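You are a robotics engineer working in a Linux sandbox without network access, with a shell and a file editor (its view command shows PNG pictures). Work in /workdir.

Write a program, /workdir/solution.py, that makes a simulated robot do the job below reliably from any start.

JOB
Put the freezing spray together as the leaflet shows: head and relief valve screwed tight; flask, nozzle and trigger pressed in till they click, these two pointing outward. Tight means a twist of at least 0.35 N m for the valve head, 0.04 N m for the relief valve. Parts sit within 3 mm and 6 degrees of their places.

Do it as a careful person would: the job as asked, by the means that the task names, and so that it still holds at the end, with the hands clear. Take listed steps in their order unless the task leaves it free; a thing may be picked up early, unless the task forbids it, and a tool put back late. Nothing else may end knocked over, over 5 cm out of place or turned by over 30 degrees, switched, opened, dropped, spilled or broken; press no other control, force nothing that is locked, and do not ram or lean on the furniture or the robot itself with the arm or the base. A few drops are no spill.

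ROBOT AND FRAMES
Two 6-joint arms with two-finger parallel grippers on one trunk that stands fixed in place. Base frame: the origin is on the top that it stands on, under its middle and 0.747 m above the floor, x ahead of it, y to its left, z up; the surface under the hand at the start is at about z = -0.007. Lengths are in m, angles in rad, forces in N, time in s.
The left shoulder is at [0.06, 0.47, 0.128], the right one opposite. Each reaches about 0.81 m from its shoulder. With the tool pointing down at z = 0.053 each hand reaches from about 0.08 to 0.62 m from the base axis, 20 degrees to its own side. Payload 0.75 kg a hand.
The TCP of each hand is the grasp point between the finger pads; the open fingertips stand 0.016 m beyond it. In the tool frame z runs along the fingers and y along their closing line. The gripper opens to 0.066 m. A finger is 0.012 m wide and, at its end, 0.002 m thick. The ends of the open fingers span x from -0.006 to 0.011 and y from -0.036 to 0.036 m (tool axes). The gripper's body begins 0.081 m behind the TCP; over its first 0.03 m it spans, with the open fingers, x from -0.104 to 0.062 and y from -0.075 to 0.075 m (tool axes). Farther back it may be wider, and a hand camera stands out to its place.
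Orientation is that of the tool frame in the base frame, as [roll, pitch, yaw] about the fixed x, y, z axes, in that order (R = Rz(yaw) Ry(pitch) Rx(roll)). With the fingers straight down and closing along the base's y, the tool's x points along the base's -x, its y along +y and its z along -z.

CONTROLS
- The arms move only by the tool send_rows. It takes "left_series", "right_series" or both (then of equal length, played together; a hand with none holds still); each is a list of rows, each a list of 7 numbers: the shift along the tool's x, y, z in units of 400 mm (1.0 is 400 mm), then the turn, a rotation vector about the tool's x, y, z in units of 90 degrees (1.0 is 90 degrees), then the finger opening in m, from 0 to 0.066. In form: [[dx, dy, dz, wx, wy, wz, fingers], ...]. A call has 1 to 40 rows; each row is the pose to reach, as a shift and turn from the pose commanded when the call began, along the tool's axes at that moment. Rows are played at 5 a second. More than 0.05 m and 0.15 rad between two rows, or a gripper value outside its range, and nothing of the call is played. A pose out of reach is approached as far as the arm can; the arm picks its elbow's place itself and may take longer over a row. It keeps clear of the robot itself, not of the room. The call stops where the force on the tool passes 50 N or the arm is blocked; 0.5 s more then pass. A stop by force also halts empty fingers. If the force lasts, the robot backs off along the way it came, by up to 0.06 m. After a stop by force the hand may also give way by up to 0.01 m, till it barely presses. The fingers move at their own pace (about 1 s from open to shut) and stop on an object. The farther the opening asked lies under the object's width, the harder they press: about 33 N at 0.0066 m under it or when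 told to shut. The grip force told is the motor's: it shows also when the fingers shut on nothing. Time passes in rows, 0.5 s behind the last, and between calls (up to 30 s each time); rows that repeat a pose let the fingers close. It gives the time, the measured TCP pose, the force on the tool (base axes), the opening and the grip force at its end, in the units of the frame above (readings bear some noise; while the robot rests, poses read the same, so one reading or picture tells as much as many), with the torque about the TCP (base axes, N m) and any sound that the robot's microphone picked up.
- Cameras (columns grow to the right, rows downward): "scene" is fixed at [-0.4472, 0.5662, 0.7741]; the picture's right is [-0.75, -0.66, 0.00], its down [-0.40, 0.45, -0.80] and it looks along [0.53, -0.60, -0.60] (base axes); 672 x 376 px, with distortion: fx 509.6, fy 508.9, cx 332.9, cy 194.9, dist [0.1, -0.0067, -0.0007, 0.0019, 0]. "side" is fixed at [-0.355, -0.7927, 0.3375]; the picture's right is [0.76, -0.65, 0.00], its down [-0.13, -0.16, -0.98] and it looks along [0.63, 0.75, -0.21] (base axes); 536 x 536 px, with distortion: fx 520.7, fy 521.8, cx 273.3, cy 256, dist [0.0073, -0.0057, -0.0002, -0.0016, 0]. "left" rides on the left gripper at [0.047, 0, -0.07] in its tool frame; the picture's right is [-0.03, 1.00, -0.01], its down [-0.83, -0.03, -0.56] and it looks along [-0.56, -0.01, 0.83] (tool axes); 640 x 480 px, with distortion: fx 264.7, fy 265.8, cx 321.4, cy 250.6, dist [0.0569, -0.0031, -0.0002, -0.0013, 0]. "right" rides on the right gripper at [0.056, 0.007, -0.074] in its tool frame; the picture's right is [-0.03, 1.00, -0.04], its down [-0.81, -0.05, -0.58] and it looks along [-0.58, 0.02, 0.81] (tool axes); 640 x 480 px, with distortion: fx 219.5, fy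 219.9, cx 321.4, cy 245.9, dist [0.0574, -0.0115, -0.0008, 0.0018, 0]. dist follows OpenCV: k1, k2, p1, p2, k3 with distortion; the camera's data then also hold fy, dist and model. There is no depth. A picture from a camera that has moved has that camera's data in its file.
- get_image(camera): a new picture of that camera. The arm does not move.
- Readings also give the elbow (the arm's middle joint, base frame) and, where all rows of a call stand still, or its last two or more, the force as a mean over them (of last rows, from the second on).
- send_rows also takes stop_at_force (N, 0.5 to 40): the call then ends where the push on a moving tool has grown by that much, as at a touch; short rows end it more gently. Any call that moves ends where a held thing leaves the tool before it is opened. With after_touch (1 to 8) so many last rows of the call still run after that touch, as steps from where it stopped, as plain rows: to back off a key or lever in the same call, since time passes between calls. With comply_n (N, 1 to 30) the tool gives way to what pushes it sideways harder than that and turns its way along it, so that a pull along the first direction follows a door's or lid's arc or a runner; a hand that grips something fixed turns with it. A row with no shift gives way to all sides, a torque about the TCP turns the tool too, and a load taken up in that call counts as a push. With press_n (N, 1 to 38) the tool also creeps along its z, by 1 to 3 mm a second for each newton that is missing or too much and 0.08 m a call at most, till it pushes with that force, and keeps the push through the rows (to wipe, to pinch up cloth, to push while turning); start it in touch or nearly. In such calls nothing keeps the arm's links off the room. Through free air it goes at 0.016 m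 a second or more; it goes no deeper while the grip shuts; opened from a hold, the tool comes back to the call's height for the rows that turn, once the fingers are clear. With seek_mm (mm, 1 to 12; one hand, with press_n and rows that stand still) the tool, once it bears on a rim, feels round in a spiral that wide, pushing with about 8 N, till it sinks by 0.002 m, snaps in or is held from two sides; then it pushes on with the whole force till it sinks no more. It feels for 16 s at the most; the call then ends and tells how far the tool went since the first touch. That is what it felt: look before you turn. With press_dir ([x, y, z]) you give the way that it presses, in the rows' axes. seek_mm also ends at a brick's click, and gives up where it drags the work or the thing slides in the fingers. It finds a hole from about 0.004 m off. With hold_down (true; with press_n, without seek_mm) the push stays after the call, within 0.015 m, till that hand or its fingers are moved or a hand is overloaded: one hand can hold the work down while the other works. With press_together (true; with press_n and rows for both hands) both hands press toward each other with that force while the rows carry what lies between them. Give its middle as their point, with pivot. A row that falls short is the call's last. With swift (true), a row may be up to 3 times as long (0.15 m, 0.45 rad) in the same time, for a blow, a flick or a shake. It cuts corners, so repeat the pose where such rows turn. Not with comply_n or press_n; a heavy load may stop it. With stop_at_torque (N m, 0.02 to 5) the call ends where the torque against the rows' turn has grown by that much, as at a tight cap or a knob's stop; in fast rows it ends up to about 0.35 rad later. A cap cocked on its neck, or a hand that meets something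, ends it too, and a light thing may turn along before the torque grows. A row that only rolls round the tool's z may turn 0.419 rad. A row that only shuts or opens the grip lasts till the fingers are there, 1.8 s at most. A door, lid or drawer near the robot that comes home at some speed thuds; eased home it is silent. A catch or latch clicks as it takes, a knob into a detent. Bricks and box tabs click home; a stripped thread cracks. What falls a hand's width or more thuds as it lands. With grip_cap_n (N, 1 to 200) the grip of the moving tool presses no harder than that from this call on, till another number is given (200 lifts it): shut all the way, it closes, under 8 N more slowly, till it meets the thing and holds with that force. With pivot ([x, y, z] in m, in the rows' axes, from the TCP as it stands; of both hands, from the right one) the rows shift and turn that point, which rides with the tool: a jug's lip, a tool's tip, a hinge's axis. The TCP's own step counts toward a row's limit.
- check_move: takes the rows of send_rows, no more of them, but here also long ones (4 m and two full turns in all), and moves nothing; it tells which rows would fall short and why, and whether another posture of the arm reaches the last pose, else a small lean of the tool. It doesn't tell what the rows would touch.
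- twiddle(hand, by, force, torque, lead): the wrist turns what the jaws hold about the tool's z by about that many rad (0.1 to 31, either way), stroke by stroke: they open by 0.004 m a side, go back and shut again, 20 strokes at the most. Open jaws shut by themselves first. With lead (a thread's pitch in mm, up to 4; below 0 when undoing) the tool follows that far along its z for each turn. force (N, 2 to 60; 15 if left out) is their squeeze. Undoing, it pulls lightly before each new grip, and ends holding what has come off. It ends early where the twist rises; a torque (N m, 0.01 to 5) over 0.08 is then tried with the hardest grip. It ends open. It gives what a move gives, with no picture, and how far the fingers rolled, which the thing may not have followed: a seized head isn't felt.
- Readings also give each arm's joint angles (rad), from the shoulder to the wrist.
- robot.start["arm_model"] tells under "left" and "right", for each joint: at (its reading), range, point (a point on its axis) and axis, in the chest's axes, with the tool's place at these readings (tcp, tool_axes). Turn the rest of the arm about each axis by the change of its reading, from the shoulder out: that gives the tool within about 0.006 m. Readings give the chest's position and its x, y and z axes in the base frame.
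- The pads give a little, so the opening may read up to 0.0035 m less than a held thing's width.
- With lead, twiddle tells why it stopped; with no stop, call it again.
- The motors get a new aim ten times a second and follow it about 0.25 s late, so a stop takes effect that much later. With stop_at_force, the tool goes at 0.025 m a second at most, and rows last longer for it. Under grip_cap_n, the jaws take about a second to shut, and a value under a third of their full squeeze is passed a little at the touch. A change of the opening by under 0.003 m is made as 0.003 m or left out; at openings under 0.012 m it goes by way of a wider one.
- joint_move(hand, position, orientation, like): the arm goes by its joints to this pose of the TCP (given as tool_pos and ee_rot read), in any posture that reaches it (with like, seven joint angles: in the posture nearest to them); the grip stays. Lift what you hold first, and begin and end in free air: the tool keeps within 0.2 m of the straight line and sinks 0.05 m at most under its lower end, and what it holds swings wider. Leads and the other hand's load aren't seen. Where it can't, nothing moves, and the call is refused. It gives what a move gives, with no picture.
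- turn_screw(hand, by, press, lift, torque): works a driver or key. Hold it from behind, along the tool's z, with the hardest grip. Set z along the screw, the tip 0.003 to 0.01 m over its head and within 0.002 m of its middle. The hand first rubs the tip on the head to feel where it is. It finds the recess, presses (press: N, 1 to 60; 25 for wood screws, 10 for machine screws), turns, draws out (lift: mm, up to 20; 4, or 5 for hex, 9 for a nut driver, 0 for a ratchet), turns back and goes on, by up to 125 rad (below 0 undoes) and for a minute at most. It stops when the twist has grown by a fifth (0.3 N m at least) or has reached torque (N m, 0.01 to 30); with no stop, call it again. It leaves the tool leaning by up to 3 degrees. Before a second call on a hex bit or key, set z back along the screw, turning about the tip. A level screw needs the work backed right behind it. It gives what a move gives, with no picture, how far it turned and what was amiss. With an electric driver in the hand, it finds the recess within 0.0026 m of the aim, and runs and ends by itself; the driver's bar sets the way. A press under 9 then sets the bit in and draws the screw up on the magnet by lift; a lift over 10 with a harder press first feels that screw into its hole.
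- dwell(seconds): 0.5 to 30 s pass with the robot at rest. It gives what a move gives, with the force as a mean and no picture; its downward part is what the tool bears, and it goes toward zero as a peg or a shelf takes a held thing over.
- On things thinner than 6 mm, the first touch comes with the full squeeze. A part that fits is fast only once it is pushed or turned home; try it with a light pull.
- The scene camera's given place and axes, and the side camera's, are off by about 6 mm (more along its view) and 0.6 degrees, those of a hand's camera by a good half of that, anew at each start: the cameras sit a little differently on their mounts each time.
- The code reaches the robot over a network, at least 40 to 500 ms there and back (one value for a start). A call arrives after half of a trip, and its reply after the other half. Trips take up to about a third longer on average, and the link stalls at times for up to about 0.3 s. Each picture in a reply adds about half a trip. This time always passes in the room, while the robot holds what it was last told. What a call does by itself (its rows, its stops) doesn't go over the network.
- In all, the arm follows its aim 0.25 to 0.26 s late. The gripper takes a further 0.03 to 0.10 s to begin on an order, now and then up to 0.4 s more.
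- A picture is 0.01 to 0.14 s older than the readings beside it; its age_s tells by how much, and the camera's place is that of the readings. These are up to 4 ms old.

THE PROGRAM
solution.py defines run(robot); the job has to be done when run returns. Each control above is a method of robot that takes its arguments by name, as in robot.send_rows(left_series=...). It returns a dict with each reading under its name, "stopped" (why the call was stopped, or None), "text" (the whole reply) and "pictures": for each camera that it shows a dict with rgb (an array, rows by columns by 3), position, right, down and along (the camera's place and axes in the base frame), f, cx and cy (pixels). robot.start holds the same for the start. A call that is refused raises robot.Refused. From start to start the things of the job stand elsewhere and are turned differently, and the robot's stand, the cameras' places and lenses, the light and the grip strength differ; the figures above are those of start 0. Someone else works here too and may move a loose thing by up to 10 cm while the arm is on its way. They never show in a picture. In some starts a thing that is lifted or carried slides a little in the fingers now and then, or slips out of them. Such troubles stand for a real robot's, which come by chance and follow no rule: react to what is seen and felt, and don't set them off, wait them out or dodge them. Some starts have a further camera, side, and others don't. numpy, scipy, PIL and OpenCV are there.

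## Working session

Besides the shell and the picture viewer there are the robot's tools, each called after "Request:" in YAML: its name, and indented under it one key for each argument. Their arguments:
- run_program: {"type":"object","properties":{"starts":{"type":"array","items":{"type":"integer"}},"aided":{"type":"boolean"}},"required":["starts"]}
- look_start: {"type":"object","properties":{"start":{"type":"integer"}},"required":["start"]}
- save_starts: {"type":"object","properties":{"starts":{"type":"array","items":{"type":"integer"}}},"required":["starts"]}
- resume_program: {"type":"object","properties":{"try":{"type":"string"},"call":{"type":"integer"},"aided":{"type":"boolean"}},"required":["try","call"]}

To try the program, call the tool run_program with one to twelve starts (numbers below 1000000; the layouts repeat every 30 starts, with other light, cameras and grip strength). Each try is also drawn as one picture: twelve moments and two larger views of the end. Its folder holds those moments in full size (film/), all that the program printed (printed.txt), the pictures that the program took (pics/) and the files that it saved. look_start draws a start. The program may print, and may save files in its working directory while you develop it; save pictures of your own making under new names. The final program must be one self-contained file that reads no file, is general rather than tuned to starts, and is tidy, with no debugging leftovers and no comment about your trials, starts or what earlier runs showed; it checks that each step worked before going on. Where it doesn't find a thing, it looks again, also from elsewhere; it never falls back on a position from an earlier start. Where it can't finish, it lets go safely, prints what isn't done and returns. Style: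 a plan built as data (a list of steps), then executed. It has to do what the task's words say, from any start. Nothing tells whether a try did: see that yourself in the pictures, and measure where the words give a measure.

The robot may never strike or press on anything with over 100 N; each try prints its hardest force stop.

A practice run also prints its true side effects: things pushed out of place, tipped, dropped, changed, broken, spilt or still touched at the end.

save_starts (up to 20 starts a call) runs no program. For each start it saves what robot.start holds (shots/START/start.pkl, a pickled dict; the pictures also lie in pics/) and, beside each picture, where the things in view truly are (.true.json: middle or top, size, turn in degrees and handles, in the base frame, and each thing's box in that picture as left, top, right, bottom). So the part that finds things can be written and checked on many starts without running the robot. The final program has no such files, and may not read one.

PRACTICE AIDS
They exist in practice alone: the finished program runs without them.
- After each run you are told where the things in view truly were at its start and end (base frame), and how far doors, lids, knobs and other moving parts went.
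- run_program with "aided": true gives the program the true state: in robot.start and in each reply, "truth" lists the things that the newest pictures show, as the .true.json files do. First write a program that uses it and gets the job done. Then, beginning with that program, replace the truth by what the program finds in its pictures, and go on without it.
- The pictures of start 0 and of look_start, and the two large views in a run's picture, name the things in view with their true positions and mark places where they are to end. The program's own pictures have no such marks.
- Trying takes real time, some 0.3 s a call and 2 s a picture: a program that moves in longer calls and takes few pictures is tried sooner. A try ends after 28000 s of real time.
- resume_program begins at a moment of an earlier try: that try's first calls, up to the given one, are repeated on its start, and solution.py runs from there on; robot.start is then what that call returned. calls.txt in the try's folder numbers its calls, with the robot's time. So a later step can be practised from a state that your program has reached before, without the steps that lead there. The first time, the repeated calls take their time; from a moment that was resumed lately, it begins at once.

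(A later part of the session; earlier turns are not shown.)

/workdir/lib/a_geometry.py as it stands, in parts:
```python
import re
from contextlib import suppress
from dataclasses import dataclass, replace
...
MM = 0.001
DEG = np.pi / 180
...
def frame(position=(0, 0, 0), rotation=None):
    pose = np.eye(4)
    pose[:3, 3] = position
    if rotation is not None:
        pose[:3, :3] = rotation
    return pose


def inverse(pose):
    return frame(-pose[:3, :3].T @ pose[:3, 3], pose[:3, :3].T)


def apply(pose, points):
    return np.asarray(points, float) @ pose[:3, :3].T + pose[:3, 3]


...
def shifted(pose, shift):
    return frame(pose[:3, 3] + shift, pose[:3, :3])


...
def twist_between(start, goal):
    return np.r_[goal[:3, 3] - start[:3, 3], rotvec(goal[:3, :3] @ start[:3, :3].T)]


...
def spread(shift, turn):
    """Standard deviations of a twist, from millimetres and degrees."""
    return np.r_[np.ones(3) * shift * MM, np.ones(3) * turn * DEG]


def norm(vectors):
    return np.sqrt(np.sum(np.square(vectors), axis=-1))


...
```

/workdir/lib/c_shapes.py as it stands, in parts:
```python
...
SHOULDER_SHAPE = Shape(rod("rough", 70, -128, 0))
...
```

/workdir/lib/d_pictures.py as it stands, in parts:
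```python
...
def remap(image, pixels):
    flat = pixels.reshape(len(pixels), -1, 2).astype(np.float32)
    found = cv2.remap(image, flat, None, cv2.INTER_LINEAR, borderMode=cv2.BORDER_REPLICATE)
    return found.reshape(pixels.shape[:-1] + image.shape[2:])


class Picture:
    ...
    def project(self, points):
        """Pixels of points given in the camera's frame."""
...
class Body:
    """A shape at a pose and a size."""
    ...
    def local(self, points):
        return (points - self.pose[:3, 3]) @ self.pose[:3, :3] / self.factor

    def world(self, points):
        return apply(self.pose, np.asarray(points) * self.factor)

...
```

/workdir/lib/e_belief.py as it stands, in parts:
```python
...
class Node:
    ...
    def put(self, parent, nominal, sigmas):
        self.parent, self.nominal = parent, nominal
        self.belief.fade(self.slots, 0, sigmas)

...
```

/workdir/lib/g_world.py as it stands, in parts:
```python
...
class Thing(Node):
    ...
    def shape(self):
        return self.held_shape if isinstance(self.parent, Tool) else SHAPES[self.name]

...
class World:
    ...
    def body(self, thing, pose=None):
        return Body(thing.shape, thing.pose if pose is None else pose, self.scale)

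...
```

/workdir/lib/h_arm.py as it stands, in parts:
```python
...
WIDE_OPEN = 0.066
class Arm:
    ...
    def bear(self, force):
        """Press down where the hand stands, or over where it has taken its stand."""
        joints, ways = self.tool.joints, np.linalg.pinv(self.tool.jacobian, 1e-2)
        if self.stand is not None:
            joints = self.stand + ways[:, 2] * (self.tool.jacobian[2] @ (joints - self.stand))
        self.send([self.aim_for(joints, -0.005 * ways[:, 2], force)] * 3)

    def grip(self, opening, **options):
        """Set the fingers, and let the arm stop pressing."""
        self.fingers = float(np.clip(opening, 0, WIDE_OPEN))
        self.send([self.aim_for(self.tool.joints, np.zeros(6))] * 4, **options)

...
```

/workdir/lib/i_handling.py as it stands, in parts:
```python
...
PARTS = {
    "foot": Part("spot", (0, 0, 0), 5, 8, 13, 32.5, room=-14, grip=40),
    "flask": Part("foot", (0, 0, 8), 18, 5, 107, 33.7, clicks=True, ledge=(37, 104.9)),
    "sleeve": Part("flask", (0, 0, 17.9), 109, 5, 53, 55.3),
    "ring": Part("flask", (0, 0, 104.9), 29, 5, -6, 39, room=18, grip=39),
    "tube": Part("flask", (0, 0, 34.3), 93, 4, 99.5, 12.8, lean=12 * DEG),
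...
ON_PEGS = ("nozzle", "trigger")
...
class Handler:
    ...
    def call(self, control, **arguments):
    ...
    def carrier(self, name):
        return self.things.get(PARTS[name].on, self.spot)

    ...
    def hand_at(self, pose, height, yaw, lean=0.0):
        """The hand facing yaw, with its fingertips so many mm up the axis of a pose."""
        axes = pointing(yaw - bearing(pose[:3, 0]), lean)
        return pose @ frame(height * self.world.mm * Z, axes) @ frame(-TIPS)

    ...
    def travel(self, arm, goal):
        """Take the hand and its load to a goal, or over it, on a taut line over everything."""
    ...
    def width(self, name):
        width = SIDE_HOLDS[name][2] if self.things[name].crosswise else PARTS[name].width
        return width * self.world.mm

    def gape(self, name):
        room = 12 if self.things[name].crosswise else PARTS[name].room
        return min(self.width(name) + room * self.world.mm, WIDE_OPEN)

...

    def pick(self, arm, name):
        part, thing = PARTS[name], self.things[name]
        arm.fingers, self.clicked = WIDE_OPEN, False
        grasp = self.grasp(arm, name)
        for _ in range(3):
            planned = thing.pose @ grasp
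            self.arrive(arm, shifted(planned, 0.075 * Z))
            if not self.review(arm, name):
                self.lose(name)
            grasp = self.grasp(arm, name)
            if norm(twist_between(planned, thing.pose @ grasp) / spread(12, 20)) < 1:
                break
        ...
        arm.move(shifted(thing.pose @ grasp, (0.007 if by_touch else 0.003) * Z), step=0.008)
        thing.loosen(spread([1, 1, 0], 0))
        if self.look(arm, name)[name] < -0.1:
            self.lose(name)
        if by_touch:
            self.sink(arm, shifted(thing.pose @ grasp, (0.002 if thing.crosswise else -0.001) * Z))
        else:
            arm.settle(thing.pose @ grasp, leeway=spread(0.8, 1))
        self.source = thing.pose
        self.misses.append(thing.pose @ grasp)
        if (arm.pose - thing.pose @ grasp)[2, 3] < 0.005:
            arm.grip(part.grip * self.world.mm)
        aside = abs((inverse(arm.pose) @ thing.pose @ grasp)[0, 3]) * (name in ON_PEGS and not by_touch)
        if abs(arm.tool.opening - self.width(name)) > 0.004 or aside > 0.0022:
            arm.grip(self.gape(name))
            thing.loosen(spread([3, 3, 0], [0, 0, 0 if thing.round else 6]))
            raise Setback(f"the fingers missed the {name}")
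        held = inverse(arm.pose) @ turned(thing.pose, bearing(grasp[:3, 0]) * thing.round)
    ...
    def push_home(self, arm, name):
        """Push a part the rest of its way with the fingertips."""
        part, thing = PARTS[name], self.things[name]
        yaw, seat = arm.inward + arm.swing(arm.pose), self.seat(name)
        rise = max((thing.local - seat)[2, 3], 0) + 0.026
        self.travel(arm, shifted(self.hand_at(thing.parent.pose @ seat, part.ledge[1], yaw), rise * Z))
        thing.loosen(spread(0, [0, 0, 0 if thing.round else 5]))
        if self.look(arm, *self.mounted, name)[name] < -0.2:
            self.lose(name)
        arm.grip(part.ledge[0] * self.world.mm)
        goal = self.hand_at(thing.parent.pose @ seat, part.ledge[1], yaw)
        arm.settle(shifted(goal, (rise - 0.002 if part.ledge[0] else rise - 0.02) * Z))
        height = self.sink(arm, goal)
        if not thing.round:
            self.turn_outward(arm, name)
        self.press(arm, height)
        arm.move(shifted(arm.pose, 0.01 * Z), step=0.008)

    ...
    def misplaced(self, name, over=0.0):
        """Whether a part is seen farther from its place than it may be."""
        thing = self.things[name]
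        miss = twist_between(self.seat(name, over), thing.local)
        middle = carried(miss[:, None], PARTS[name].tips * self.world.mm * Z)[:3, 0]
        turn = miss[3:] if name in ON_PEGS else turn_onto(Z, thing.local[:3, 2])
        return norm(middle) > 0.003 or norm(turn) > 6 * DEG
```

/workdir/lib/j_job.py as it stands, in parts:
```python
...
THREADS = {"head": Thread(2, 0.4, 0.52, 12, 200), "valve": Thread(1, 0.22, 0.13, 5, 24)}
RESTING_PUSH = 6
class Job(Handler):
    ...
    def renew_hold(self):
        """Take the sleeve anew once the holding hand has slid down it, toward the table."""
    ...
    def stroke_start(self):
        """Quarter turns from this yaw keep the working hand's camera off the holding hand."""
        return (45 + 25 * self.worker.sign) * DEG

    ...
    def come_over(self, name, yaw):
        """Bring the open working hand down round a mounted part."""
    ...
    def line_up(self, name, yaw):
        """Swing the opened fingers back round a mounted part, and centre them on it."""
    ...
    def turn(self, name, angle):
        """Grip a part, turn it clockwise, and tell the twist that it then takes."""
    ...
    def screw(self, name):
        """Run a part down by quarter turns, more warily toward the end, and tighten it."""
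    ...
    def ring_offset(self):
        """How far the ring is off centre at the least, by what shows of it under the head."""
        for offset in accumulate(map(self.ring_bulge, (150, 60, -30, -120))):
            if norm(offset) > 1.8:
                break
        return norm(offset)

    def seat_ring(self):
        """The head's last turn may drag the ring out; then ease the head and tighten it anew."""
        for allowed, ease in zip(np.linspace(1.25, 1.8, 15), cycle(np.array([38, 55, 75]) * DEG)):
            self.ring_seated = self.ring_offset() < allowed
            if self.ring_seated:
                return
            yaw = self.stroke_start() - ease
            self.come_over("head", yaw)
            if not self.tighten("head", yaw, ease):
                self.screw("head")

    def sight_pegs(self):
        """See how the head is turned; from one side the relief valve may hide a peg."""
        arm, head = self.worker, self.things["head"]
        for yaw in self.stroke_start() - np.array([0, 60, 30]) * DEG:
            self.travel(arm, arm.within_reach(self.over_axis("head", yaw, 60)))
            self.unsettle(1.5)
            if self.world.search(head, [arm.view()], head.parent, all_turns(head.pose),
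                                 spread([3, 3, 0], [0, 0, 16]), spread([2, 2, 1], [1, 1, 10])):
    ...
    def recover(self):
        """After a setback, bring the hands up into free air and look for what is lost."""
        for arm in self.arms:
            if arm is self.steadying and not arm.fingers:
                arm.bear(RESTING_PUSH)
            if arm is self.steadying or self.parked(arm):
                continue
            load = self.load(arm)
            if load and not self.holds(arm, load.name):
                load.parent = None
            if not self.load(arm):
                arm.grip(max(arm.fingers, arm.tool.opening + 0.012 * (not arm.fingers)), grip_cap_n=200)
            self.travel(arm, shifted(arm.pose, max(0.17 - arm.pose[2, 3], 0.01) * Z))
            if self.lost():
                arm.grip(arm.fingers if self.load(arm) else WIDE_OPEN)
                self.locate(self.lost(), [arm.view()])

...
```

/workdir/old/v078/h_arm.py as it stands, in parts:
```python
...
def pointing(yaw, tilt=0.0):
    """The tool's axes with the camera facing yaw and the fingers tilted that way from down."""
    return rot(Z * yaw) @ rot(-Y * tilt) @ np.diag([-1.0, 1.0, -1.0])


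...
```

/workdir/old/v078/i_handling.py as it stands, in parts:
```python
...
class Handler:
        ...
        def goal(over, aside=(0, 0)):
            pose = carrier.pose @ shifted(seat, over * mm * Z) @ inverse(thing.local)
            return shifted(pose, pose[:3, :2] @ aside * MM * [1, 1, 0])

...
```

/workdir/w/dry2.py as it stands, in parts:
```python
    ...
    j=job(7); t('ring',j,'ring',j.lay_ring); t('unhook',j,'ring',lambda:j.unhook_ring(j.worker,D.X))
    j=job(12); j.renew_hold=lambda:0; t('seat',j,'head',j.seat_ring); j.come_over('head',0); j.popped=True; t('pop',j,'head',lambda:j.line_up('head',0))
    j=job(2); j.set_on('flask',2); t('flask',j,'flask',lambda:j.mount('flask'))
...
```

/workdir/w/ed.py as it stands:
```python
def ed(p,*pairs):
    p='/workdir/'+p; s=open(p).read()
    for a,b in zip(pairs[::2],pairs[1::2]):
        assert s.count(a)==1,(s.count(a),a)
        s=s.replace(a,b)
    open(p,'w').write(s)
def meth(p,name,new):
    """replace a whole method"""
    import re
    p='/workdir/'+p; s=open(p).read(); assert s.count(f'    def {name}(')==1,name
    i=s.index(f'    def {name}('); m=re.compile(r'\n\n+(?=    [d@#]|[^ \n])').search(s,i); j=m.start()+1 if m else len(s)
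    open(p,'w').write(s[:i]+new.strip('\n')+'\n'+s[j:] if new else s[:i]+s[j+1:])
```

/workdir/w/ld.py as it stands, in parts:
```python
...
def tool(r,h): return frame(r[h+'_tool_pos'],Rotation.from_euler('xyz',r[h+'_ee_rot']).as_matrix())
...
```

```bash
cd /workdir && export OMP_NUM_THREADS=1 OPENBLAS_NUM_THREADS=1 && ls runs/093_start240 | tr '\n' ' '; sed -n '400,403p' runs/093_start240/calls.txt | cut -c1-300; python - <<'E'
import sys; sys.path.insert(0,'w')
from ed import *
meth('lib/j_job.py','tighten','''
    @contextmanager
    def pressed(self, name, yaw):
        """Grip a part and bear down with both hands, so that the flask does not turn along."""
        self.line_up(name, yaw)
        self.turn(name, 0)
        self.worker.bear(THREADS[name].push)
        self.holder.bear(max(THREADS[name].push, RESTING_PUSH))
        yield
        self.holder.bear(RESTING_PUSH)
        self.worker.grip(self.gape(name), grip_cap_n=200)
        self.renew_hold()

    def tighten(self, name, yaw, ease=0.0):
        """Turn a seated part in small steps, maybe after easing it, and tell if it is tight."""
        with self.pressed(name, yaw):
            if ease:
                self.turn(name, -ease)
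                self.turn(name, ease - 8 * DEG)
            tight = any(self.turn(name, 2 * DEG) > THREADS[name].tight for _ in range(20))
        return tight and not self.popped

    def slacken(self, name):
        """Back a tight part off by half a turn."""
        thing, yaw = self.things[name], self.stroke_start() - np.pi / 2
        self.come_over(name, yaw)
        with self.pressed(name, yaw):
            self.turn(name, -np.pi / 2)
        self.line_up(name, yaw)
        self.turn(name, -np.pi / 2)
        self.worker.grip(self.gape(name))
        thing.nominal = shifted(thing.nominal, THREADS[name].pitch / 2 * MM * Z)
''')
meth('lib/j_job.py','seat_ring','''
    def seat_ring(self):
        """The head's last turn may drag the ring out; then ease the head and tighten it anew.

        Now and then it is backed off farther, for the ring may be caught under its edge.
        """
        ease = 55 * DEG
        for allowed, farther in zip(np.linspace(1.25, 1.8, 21), cycle([False, False, True])):
            self.ring_seated = self.ring_offset() < allowed
            if self.ring_seated:
                return
            if farther:
                self.slacken("head")
            else:
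                self.come_over("head", self.stroke_start() - ease)
            if farther or not self.tighten("head", self.stroke_start() - ease, ease):
                self.screw("head")
''')
ed('lib/a_geometry.py','from contextlib import suppress','from contextlib import contextmanager, suppress')
E
awk 'length>100{print FILENAME":"FNR": "$0}' lib/*.py; python -m pyflakes --version
```

```text
calls.txt ck_0.pkl ck_1.pkl ck_10.pkl ck_11.pkl ck_12.pkl ck_13.pkl ck_14.pkl ck_15.pkl ck_16.pkl ck_17.pkl ck_18.pkl ck_19.pkl ck_2.pkl ck_3.pkl ck_4.pkl ck_5.pkl ck_6.pkl ck_7.pkl ck_8.pkl ck_9.pkl film film.png fits.pkl fits0.jpg log.pkl log.txt pics printed.txt solution.py start.pkl 400 582.5 s send_rows
401 583.5 s send_rows
402 584.5 s send_rows
403 585.5 s send_rows
lib/g_world.py:56:         return remap(self.picture.rgb, self.picture.project(apply(inverse(self.camera.pose), points)))
lib/g_world.py:128:         """Learn from a view that should show this share of a thing; tell how far it bears it out."""
lib/g_world.py:243:             robot += [Body(SHOULDER_SHAPE, frame(other.shoulder))] + [other.body()] * (other is not tool)
lib/g_world.py:260:         return np.clip(points[:, :2] / self.CELL + self.CELLS / 2, 0, self.CELLS - 1).astype(np.int32)
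lib/h_arm.py:104:         """Give the arm an absolute aim where it stands, so that later rows start from a known one."""
lib/h_arm.py:142:             options.append((norm(used @ change - miss) ** 2 + np.sum((used * self.SCATTER) ** 2) / 2,
lib/i_handling.py:134:         """Check what lies loose in sight, search for what has moved, and tell if one thing shows."""
lib/i_handling.py:182:         """Look over the table with the free hands, and again from elsewhere, till these are found."""
lib/i_handling.py:228:         """Travel to a goal in free air and renew the arm's aim there, for it drifts call by call."""
lib/i_handling.py:260:             tried = sum(norm(twist_between(pose, miss) / spread(12, 25)) < 1 for miss in self.misses)
lib/i_handling.py:315:             yaws = [bearing(way * stand.pose[:3, 1]) + skew * DEG for way in (1, -1) for skew in skews]
lib/i_handling.py:353:         aside = abs((inverse(arm.pose) @ thing.pose @ grasp)[0, 3]) * (name in ON_PEGS and not by_touch)
lib/i_handling.py:367:             arm.grip(35 * self.world.mm)  # clear of the bars; flat sides keep the ring from swivelling
lib/i_handling.py:471:         tips = self.world.body(self.things["flask"]).local(hand.world(hand.shape.points))[:, 2].min()
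lib/i_handling.py:553:         """Lower the hand in short steps till it bears on something; tell how far it is from the goal."""
lib/i_handling.py:564:         """Press a part that is so high over its seat ever harder, till it clicks or the hand slips."""
lib/i_handling.py:592:             sigmas = spread([2, 2, 9], [9, 9, 0]) if name == "ring" else spread([1, 1, 3], [1, 1, 4])
lib/i_handling.py:601:         self.travel(arm, shifted(self.hand_at(thing.parent.pose @ seat, part.ledge[1], yaw), rise * Z))
lib/i_handling.py:634:             self.travel(arm, frame([*centre[:2], max(top + 0.03, 0.17)], pointing(yaw)) @ frame(0.09 * X))
lib/j_job.py:39:         """How ill spots suit the spray: far for an arm, or close to the trunk or to other things."""
lib/j_job.py:87:         in_foot = name == "flask" and thing.parent is self.carrier(name) and not self.misplaced(name, 2)
lib/j_job.py:416:                 arm.grip(max(arm.fingers, arm.tool.opening + 0.012 * (not arm.fingers)), grip_cap_n=200)
python3.13: No module named pyflakes
```

```bash
cd /workdir && sed -n 12,200p lib/a_geometry.py; cat lib/e_belief.py; sed -n 58,90p lib/c_shapes.py
```

```text
from scipy.stats import qmc

MM = 0.001
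DEG = np.pi / 180
X, Y, Z = np.eye(3)


# ---------------------------------------------------------------- geometry

def rot(vector):
    return cv2.Rodrigues(np.asarray(vector, float))[0]


def rotvec(matrix):
    return Rotation.from_matrix(matrix).as_rotvec()


def frame(position=(0, 0, 0), rotation=None):
    pose = np.eye(4)
    pose[:3, 3] = position
    if rotation is not None:
        pose[:3, :3] = rotation
    return pose


def inverse(pose):
    return frame(-pose[:3, :3].T @ pose[:3, 3], pose[:3, :3].T)


def apply(pose, points):
    return np.asarray(points, float) @ pose[:3, :3].T + pose[:3, 3]


def nudged(pose, twist):
    """The pose shifted, and turned about its own origin, in the axes it is given in."""
    return frame(pose[:3, 3] + twist[:3], rot(twist[3:]) @ pose[:3, :3])


def shifted(pose, shift):
    return frame(pose[:3, 3] + shift, pose[:3, :3])


def turned(pose, angle):
    """The pose turned about its own z."""
    return pose @ frame(rotation=rot(Z * angle))


def all_turns(pose, count=12):
    return [turned(pose, 2 * np.pi * i / count) for i in range(count)]


def twist_between(start, goal):
    return np.r_[goal[:3, 3] - start[:3, 3], rotvec(goal[:3, :3] @ start[:3, :3].T)]


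def carried(slopes, lever):
    """Twists (as columns) about one point, restated about the point at this lever from it."""
    return np.vstack([slopes[:3] + np.cross(slopes[3:].T, lever).T, slopes[3:]])


def spread(shift, turn):
    """Standard deviations of a twist, from millimetres and degrees."""
    return np.r_[np.ones(3) * shift * MM, np.ones(3) * turn * DEG]


def norm(vectors):
    return np.sqrt(np.sum(np.square(vectors), axis=-1))


def unit(vectors):
    return vectors / np.maximum(norm(vectors), 1e-12)[..., None]


def dot(a, b):
    return np.sum(a * b, axis=-1)


def wrap(angle):
    return (angle + np.pi) % (2 * np.pi) - np.pi


def bearing(vector):
    return np.arctan2(vector[1], vector[0])


def pointing(yaw, tilt=0.0):
    """The tool's axes with the camera facing yaw and the fingers tilted that way from down."""
    return rot(Z * yaw) @ rot(-Y * tilt) @ np.diag([-1.0, 1.0, -1.0])


def turn_onto(a, b):
    """The smallest rotation vector that takes direction a to direction b."""
    axis = np.cross(a, b)
    return unit(axis) * np.arctan2(norm(axis), a @ b)


# ---------------------------------------------------------------- what is known, and how well

class Belief:
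    """A Kalman filter over small corrections to poses, joint readings and the things' size."""

    def __init__(self):
        self.mean, self.cov = np.zeros(0), np.zeros((0, 0))

    def add(self, sigmas):
        slots = len(self.mean) + np.arange(len(sigmas))
        self.mean, self.cov = (np.pad(v, (0, len(sigmas))) for v in (self.mean, self.cov))
        self.loosen(slots, sigmas)
        return slots

    def copy(self):
        return self.mean.copy(), self.cov.copy()

    def restore(self, copy):
        self.mean, self.cov = copy[0].copy(), copy[1].copy()

    def loosen(self, slots, sigmas):
        self.cov[slots, slots] += np.square(sigmas)

    def fade(self, slots, keep, sigmas):
        """Keep only this share of what is known about some corrections."""
        self.mean[slots] *= keep
        self.cov[slots] *= keep
        self.cov[:, slots] *= keep
        self.loosen(slots, np.sqrt(1 - keep ** 2) * sigmas)

    def update(self, slopes, prior, information, pull):
        gain = self.cov @ slopes.T @ np.linalg.inv(np.eye(len(pull)) + information @ prior)
        self.mean += gain @ pull
        self.cov -= gain @ information @ slopes @ self.cov
        self.cov = (self.cov + self.cov.T) / 2


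class Node:
    """An uncertain frame that rides on another one, or on the base frame."""

    def __init__(self, belief, parent=None, nominal=np.eye(4), sigmas=np.zeros(6)):
        self.belief, self.slots = belief, belief.add(sigmas)
        self.parent, self.nominal = parent, nominal

    def put(self, parent, nominal, sigmas):
        self.parent, self.nominal = parent, nominal
        self.belief.fade(self.slots, 0, sigmas)

    def loosen(self, sigmas, pivot=None):
        """Allow that the frame has moved, and turned about its origin or a point of its parent."""
        ways = carried(np.diag(sigmas), 0 * Z if pivot is None else self.local[:3, 3] - pivot)
        self.belief.cov[np.ix_(self.slots, self.slots)] += ways @ ways.T

    def tie(self, local, sigmas):
        """Take it as known, to within these sigmas, that the frame lies here on its parent."""
        slopes, information = self.local_slopes(), np.diag(sigmas ** -2.0)
        self.belief.update(slopes, slopes @ self.belief.cov @ slopes.T, information,
                           information @ twist_between(self.local, local))

    @property
    def local(self):
        return nudged(self.nominal, self.belief.mean[self.slots])

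    @property
    def pose(self):
        return self.parent.pose @ self.local if self.parent else self.local

    def local_slopes(self):
        return np.eye(len(self.belief.mean))[self.slots]

    def slopes(self):
        """This frame's twist for each unit of each correction."""
        if not self.parent:
            return self.local_slopes()
        turn = self.parent.pose[:3, :3]
        return (carried(self.parent.slopes(), turn @ self.local[:3, 3])
                + np.kron(np.eye(2), turn) @ self.local_slopes())


JOINTS = [0, 1, 3, 4, 5, 6]


class Linkage:
    """An arm's kinematics as the motors know them."""

    def __init__(self, model, chest):
        self.rest, self.limits, points, axes = (np.array(model[key], float)[JOINTS]
                                                for key in ("at", "range", "point", "axis"))
        self.points, self.axes = points + chest, unit(axes)
        turn = Rotation.from_matrix(np.transpose(model["tool_axes"])).as_matrix()
        self.tool = frame(np.add(model["tcp"], chest), turn)

    def forward(self, joints):
        """The tool's pose, and its twist for each unit of each joint."""
        pose, points, axes = np.eye(4), [], []
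        for point, axis, angle in zip(self.points, self.axes, joints - self.rest):
            points.append(apply(pose, point))
            axes.append(pose[:3, :3] @ axis)
            turn = rot(axis * angle)
            pose = pose @ frame(point - turn @ point, turn)
        pose = pose @ self.tool
        return pose, np.c_[np.cross(axes, pose[:3, 3] - points), axes].T

    def solve(self, goal, joints):
        """The joint angles near the given ones that reach the goal; None if there are none."""
        for _ in range(40):
            pose, slopes = self.forward(joints)
            miss = twist_between(pose, goal)
            if norm(miss) < 1e-6:
                inside = (joints > self.limits[:, 0] + 0.03) & (joints < self.limits[:, 1] - 0.03)
                return joints if inside.all() else None
            step = np.linalg.solve(slopes.T @ slopes + 1e-5 * np.eye(6), slopes.T @ miss)
            joints = wrap(joints + step * min(1, 0.4 / abs(step).max()))
        return None


class Tool(Node):
    """Where a hand truly is: its reading, corrected for the errors of the arm."""

    DRIFT = spread(0.7, 0.17)

    def __init__(self, belief, side, start):
        self.side = side
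        self.linkage = Linkage(start["arm_model"][side], start["chest position"])
        self.shoulder = self.linkage.points[0]
        mount = Node(belief, None, frame(self.shoulder), spread(8, 0.4))
        super().__init__(belief, mount, sigmas=self.DRIFT)
        self.errors = belief.add([0.03] * 6 + [0.02] * 2)
        self.joints = self.linkage.rest
        self.read(start)

    def read(self, reply):
        joints = np.array(reply[self.side + "_joint angles"])[JOINTS]
        self.belief.fade(self.slots, np.exp(-norm(joints - self.joints)), self.DRIFT)
        self.joints, self.opening = joints, reply[self.side + "_opening"]
        self.stated = frame(reply[self.side + "_tool_pos"],
                            Rotation.from_euler("xyz", reply[self.side + "_ee_rot"]).as_matrix())
        pose, self.jacobian = self.linkage.forward(joints)
        self.rounding = inverse(pose) @ self.stated

    @staticmethod
    def error_model(jacobian):
        """Each joint is off by a constant; shoulder and elbow also bend with their lever."""
        return np.c_[np.eye(6), np.diag(jacobian[2])[:, 1:3]]

    def true_joints(self):
        return self.joints + self.error_model(self.jacobian) @ self.belief.mean[self.errors]

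    @property
    def local(self):
        pose = self.linkage.forward(self.true_joints())[0] @ self.rounding
        return nudged(shifted(pose, -self.shoulder), self.belief.mean[self.slots])

    def local_slopes(self):
        slopes = super().local_slopes()
        jacobian = self.linkage.forward(self.true_joints())[1]
        slopes[:, self.errors] = jacobian @ self.error_model(self.jacobian)
        return slopes

    def joints_for(self, goal):
        """The joint readings at which the hand truly is at the goal; None if out of reach."""
        goal = nudged(inverse(self.parent.pose) @ goal, -self.belief.mean[self.slots])
        ahead = bearing(goal[:3, 3] - 0.2 * goal[:3, 2])
        sense, tilt = self.linkage.axes[0, 2], np.arctan2(norm(goal[:2, 2]), -goal[2, 2])
        turn = pointing(ahead, tilt).T @ goal[:3, :3]
        roll = np.arctan2(turn[1, 0] - turn[0, 1], turn[0, 0] + turn[1, 1])
        guess = np.array([sense * ahead, 0, 1.6 + 0.7 * tilt, 0, 1.5 - 1.7 * tilt, sense * roll])
        joints = self.linkage.solve(shifted(goal, self.shoulder) @ inverse(self.rounding), guess)
        if joints is None:
            return None
        errors = self.error_model(self.linkage.forward(joints)[1])
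        return joints - errors @ self.belief.mean[self.errors]

    def body(self, pose=None, opening=None):
        opening = self.opening if opening is None else opening
        return Body(gripper_shape(round(opening / MM, 1)), self.pose if pose is None else pose)
# The stretch by which a part is taken once it has fallen over: its middle, its line, its width.
SIDE_HOLDS = {"flask": ((0, 0, 80), Z, 47.8), "sleeve": ((0, 0, 55), Z, 55.3),
              "tube": ((0, 0, 101.5), Z, 12.8), "head": ((0, 0, 22), Z, 51.2),
              "valve": ((0, 0, 22), Z, 17), "nozzle": ((39, 0, 32.4), X, 5.4),
              "trigger": ((27.6, 0, -11), rot(-13 * DEG * Y) @ Z, 6.8)}

TRUNK_SHAPE = Shape(rod("rough", 52, 0, 45), rod("rough", 45, 0, 64), rod("rough", 34, 0, 105),
                    *(rod("rough", 17, 90 + 40 * i, 130 + 40 * i, (-4 - 16 * i, 0, 0))
                      for i in range(6)))
SHOULDER_SHAPE = Shape(rod("rough", 70, -128, 0))

FINGER_SECTIONS = [((-1.3, 8.6), (-0.1, 1.55), 16.8), ((-16.2, 16.6), (4.05, 20), -24),
                   ((-26, 28), (6.5, 25), -49), ((-26, 29), (7, 30), -85)]


@lru_cache(maxsize=None)
def gripper_shape(opening):
    """The hand in its tool frame, at an opening in mm."""
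    fingers = [Block(colour, [(x, side * (y + opening / 2), z)
                              for xs, ys, z in FINGER_SECTIONS[i:i + 2] for x in xs for y in ys])
               for side in (-1, 1) for i, colour in enumerate(("black", "rough", "rough"))]
    rail = [box("rough", xs, (-75, 75), (-92, -68)) for xs in ((-26, 0), (0, 26))]
    housing = [box("rough", (-106, 26), ys, (-138, -98)) for ys in ((-24, 0), (0, 24))]
    camera = box("rough", (66, 70), (-15, 15), (-90, -60))
    return Shape(*fingers, *rail, *housing, camera)
```

```bash
cd /workdir && export OMP_NUM_THREADS=1 OPENBLAS_NUM_THREADS=1 && python - <<'E'
import sys; sys.path.insert(0,'w')
from ed import *
ed('lib/g_world.py','''        return remap(self.picture.rgb, self.picture.project(apply(inverse(self.camera.pose), points)))
''','''        pixels = self.picture.project(apply(inverse(self.camera.pose), points))
        return remap(self.picture.rgb, pixels)
''',"Learn from a view that should show this share of a thing; tell how far it bears it out.","Learn from a view that should show this share of a thing; tell how well it does.",
'''            robot += [Body(SHOULDER_SHAPE, frame(other.shoulder))] + [other.body()] * (other is not tool)
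''','''            robot.append(Body(SHOULDER_SHAPE, frame(other.shoulder)))
            if other is not tool:
                robot.append(other.body())
''','''        return np.clip(points[:, :2] / self.CELL + self.CELLS / 2, 0, self.CELLS - 1).astype(np.int32)
''','''        cells = points[:, :2] / self.CELL + self.CELLS / 2
        return np.clip(cells, 0, self.CELLS - 1).astype(np.int32)
''')
ed('lib/h_arm.py',"Give the arm an absolute aim where it stands, so that later rows start from a known one.","Give the arm an absolute aim, so that later rows start from a known one.",
'''            options.append((norm(used @ change - miss) ** 2 + np.sum((used * self.SCATTER) ** 2) / 2,
                            change))
''','''            scatter = np.sum((used * self.SCATTER) ** 2) / 2
            options.append((norm(used @ change - miss) ** 2 + scatter, change))
''')
ed('lib/i_handling.py',"Check what lies loose in sight, search for what has moved, and tell if one thing shows.","Check the loose things in sight, search for any that moved, and tell if one shows.",
"Look over the table with the free hands, and again from elsewhere, till these are found.","Look over the table with the free hands, then from elsewhere, till these are found.",
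"Travel to a goal in free air and renew the arm's aim there, for it drifts call by call.","Travel to a goal in free air and renew the arm's aim, which drifts call by call.",
'''            tried = sum(norm(twist_between(pose, miss) / spread(12, 25)) < 1 for miss in self.misses)
''','''            tried = sum(norm(twist_between(pose, miss) / spread(12, 25)) < 1
                        for miss in self.misses)
''','''+ skew * DEG for way in (1, -1) for skew in skews]
''','''+ skew * DEG
                    for way in (1, -1) for skew in skews]
''','''        aside = abs((inverse(arm.pose) @ thing.pose @ grasp)[0, 3]) * (name in ON_PEGS and not by_touch)
        if abs(arm.tool.opening - self.width(name)) > 0.004 or aside > 0.0022:
''','''        aside = abs((inverse(arm.pose) @ thing.pose @ grasp)[0, 3])
        off_centre = name in ON_PEGS and not thing.crosswise and aside > 0.0022
        if abs(arm.tool.opening - self.width(name)) > 0.004 or off_centre:
''','''            arm.grip(35 * self.world.mm)  # clear of the bars; flat sides keep the ring from swivelling
''','''            arm.grip(35 * self.world.mm)  # flattened sides keep the ring from swivelling
''','''        tips = self.world.body(self.things["flask"]).local(hand.world(hand.shape.points))[:, 2].min()
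''','''        flask = self.world.body(self.things["flask"])
        tips = flask.local(hand.world(hand.shape.points))[:, 2].min()
''',"Lower the hand in short steps till it bears on something; tell how far it is from the goal.","Lower the hand in short steps till it bears; tell how far it is over the goal.",
"Press a part that is so high over its seat ever harder, till it clicks or the hand slips.","Press a part so high over its seat ever harder, till it clicks or the hand slips.",
'''            sigmas = spread([2, 2, 9], [9, 9, 0]) if name == "ring" else spread([1, 1, 3], [1, 1, 4])
            thing.put(carrier, seat, sigmas)
''','''            shift, turn = ([2, 2, 9], [9, 9, 0]) if name == "ring" else ([1, 1, 3], [1, 1, 4])
            thing.put(carrier, seat, spread(shift, turn))
''','''        self.travel(arm, shifted(self.hand_at(thing.parent.pose @ seat, part.ledge[1], yaw), rise * Z))
''','''        goal = self.hand_at(thing.parent.pose @ seat, part.ledge[1], yaw)
        self.travel(arm, shifted(goal, rise * Z))
''','''            self.travel(arm, frame([*centre[:2], max(top + 0.03, 0.17)], pointing(yaw)) @ frame(0.09 * X))
''','''            above = frame([*centre[:2], max(top + 0.03, 0.17)], pointing(yaw))
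            self.travel(arm, above @ frame(0.09 * X))
''',
# split pick in two
'''    def pick(self, arm, name):
        part, thing = PARTS[name], self.things[name]
        arm.fingers, self.clicked = WIDE_OPEN, False
''','''    def approach(self, arm, name):
        """Bring the open fingers round a part, watching it on the way; tell the grasp."""
        thing = self.things[name]
        arm.fingers, self.clicked = WIDE_OPEN, False
''','''        self.source = thing.pose
        self.misses.append''','''        return grasp

    def pick(self, arm, name):
        """Take a part, lift it a little, and see that it has come along."""
        part, thing, grasp = PARTS[name], self.things[name], self.approach(arm, name)
        self.source = thing.pose
        self.misses.append''')
ed('lib/j_job.py',"How ill spots suit the spray: far for an arm, or close to the trunk or to other things.","How ill spots suit the spray: far for an arm, or close to the trunk or to things.",
'''        in_foot = name == "flask" and thing.parent is self.carrier(name) and not self.misplaced(name, 2)
''','''        in_foot = (name == "flask" and thing.parent is self.carrier(name)
                   and not self.misplaced(name, 2))
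''','''                arm.grip(max(arm.fingers, arm.tool.opening + 0.012 * (not arm.fingers)), grip_cap_n=200)
''','''                wider = 0 if arm.fingers else 0.012
                arm.grip(max(arm.fingers, arm.tool.opening + wider), grip_cap_n=200)
''')
E
awk 'length>100{print FILENAME":"FNR": "$0}' lib/*.py
sed -i "s/t('seat',j,'head',j.seat_ring);/t('slack',j,'head',lambda:j.slacken('head')); t('seat',j,'head',j.seat_ring);/" w/dry2.py
printf '\nCAP=5600\n' > w/x9.py; w/build.sh w/x9.py && python w/dry2.py && mkdir -p old/v095 && cp lib/*.py old/v095/; cat w/x5.py
```

```text
2524 solution.py
ring ok 29 None
unhook ok 82 None
slack ok 24 None
seat Setback 252 ['seat_ring:351', 'screw:280'] the head does not come tight
caught flask False
pop ok 273 None
flask Setback 29 ['<lambda>:16', 'mount:118'] the flask has not gone home
pick ok 19 <Arm object at 0x7fceb97342d0>
trig Setback 103 ['<lambda>:17', 'mount:118'] the trigger has not gone home
finish Setback 18 ['finish:404'] not seen in place: ring
True True
False True
False True

def drop(j,n,lo,hi):
    """dev only: let a part fall, to practise the recovery"""
    arm=j.worker; t=j.things[n]; rng=np.random.default_rng(int(abs(j.robot.start['left_tool_pos'][0])*1e7+abs(j.robot.start['right_tool_pos'][2])*1e5))
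    if not t.parent or t.crosswise or not lo<=rng.random()<hi: return
    try:
        j.pick(arm,n); arm.move(shifted(arm.pose,(.09 if n=='tube' else .02)*Z),step=.02)
        j.travel(arm,shifted(arm.pose,[rng.uniform(-.02,.06),rng.uniform(-.04,.04),0])); arm.grip(WIDE_OPEN)
    except Setback as s: say(n,s)
    t.parent=None; j.recover(); print('dropped',n,TRUTH[NAMES[n]]['tilt'])
def _ins(n,lo,hi): PLAN.insert([i for i,s in enumerate(PLAN) if s[-1]==n][-1],('drop',drop,n,lo,hi))
_ins('valve',0,.3); _ins('trigger',.3,.7); _ins('nozzle',.5,1)
```

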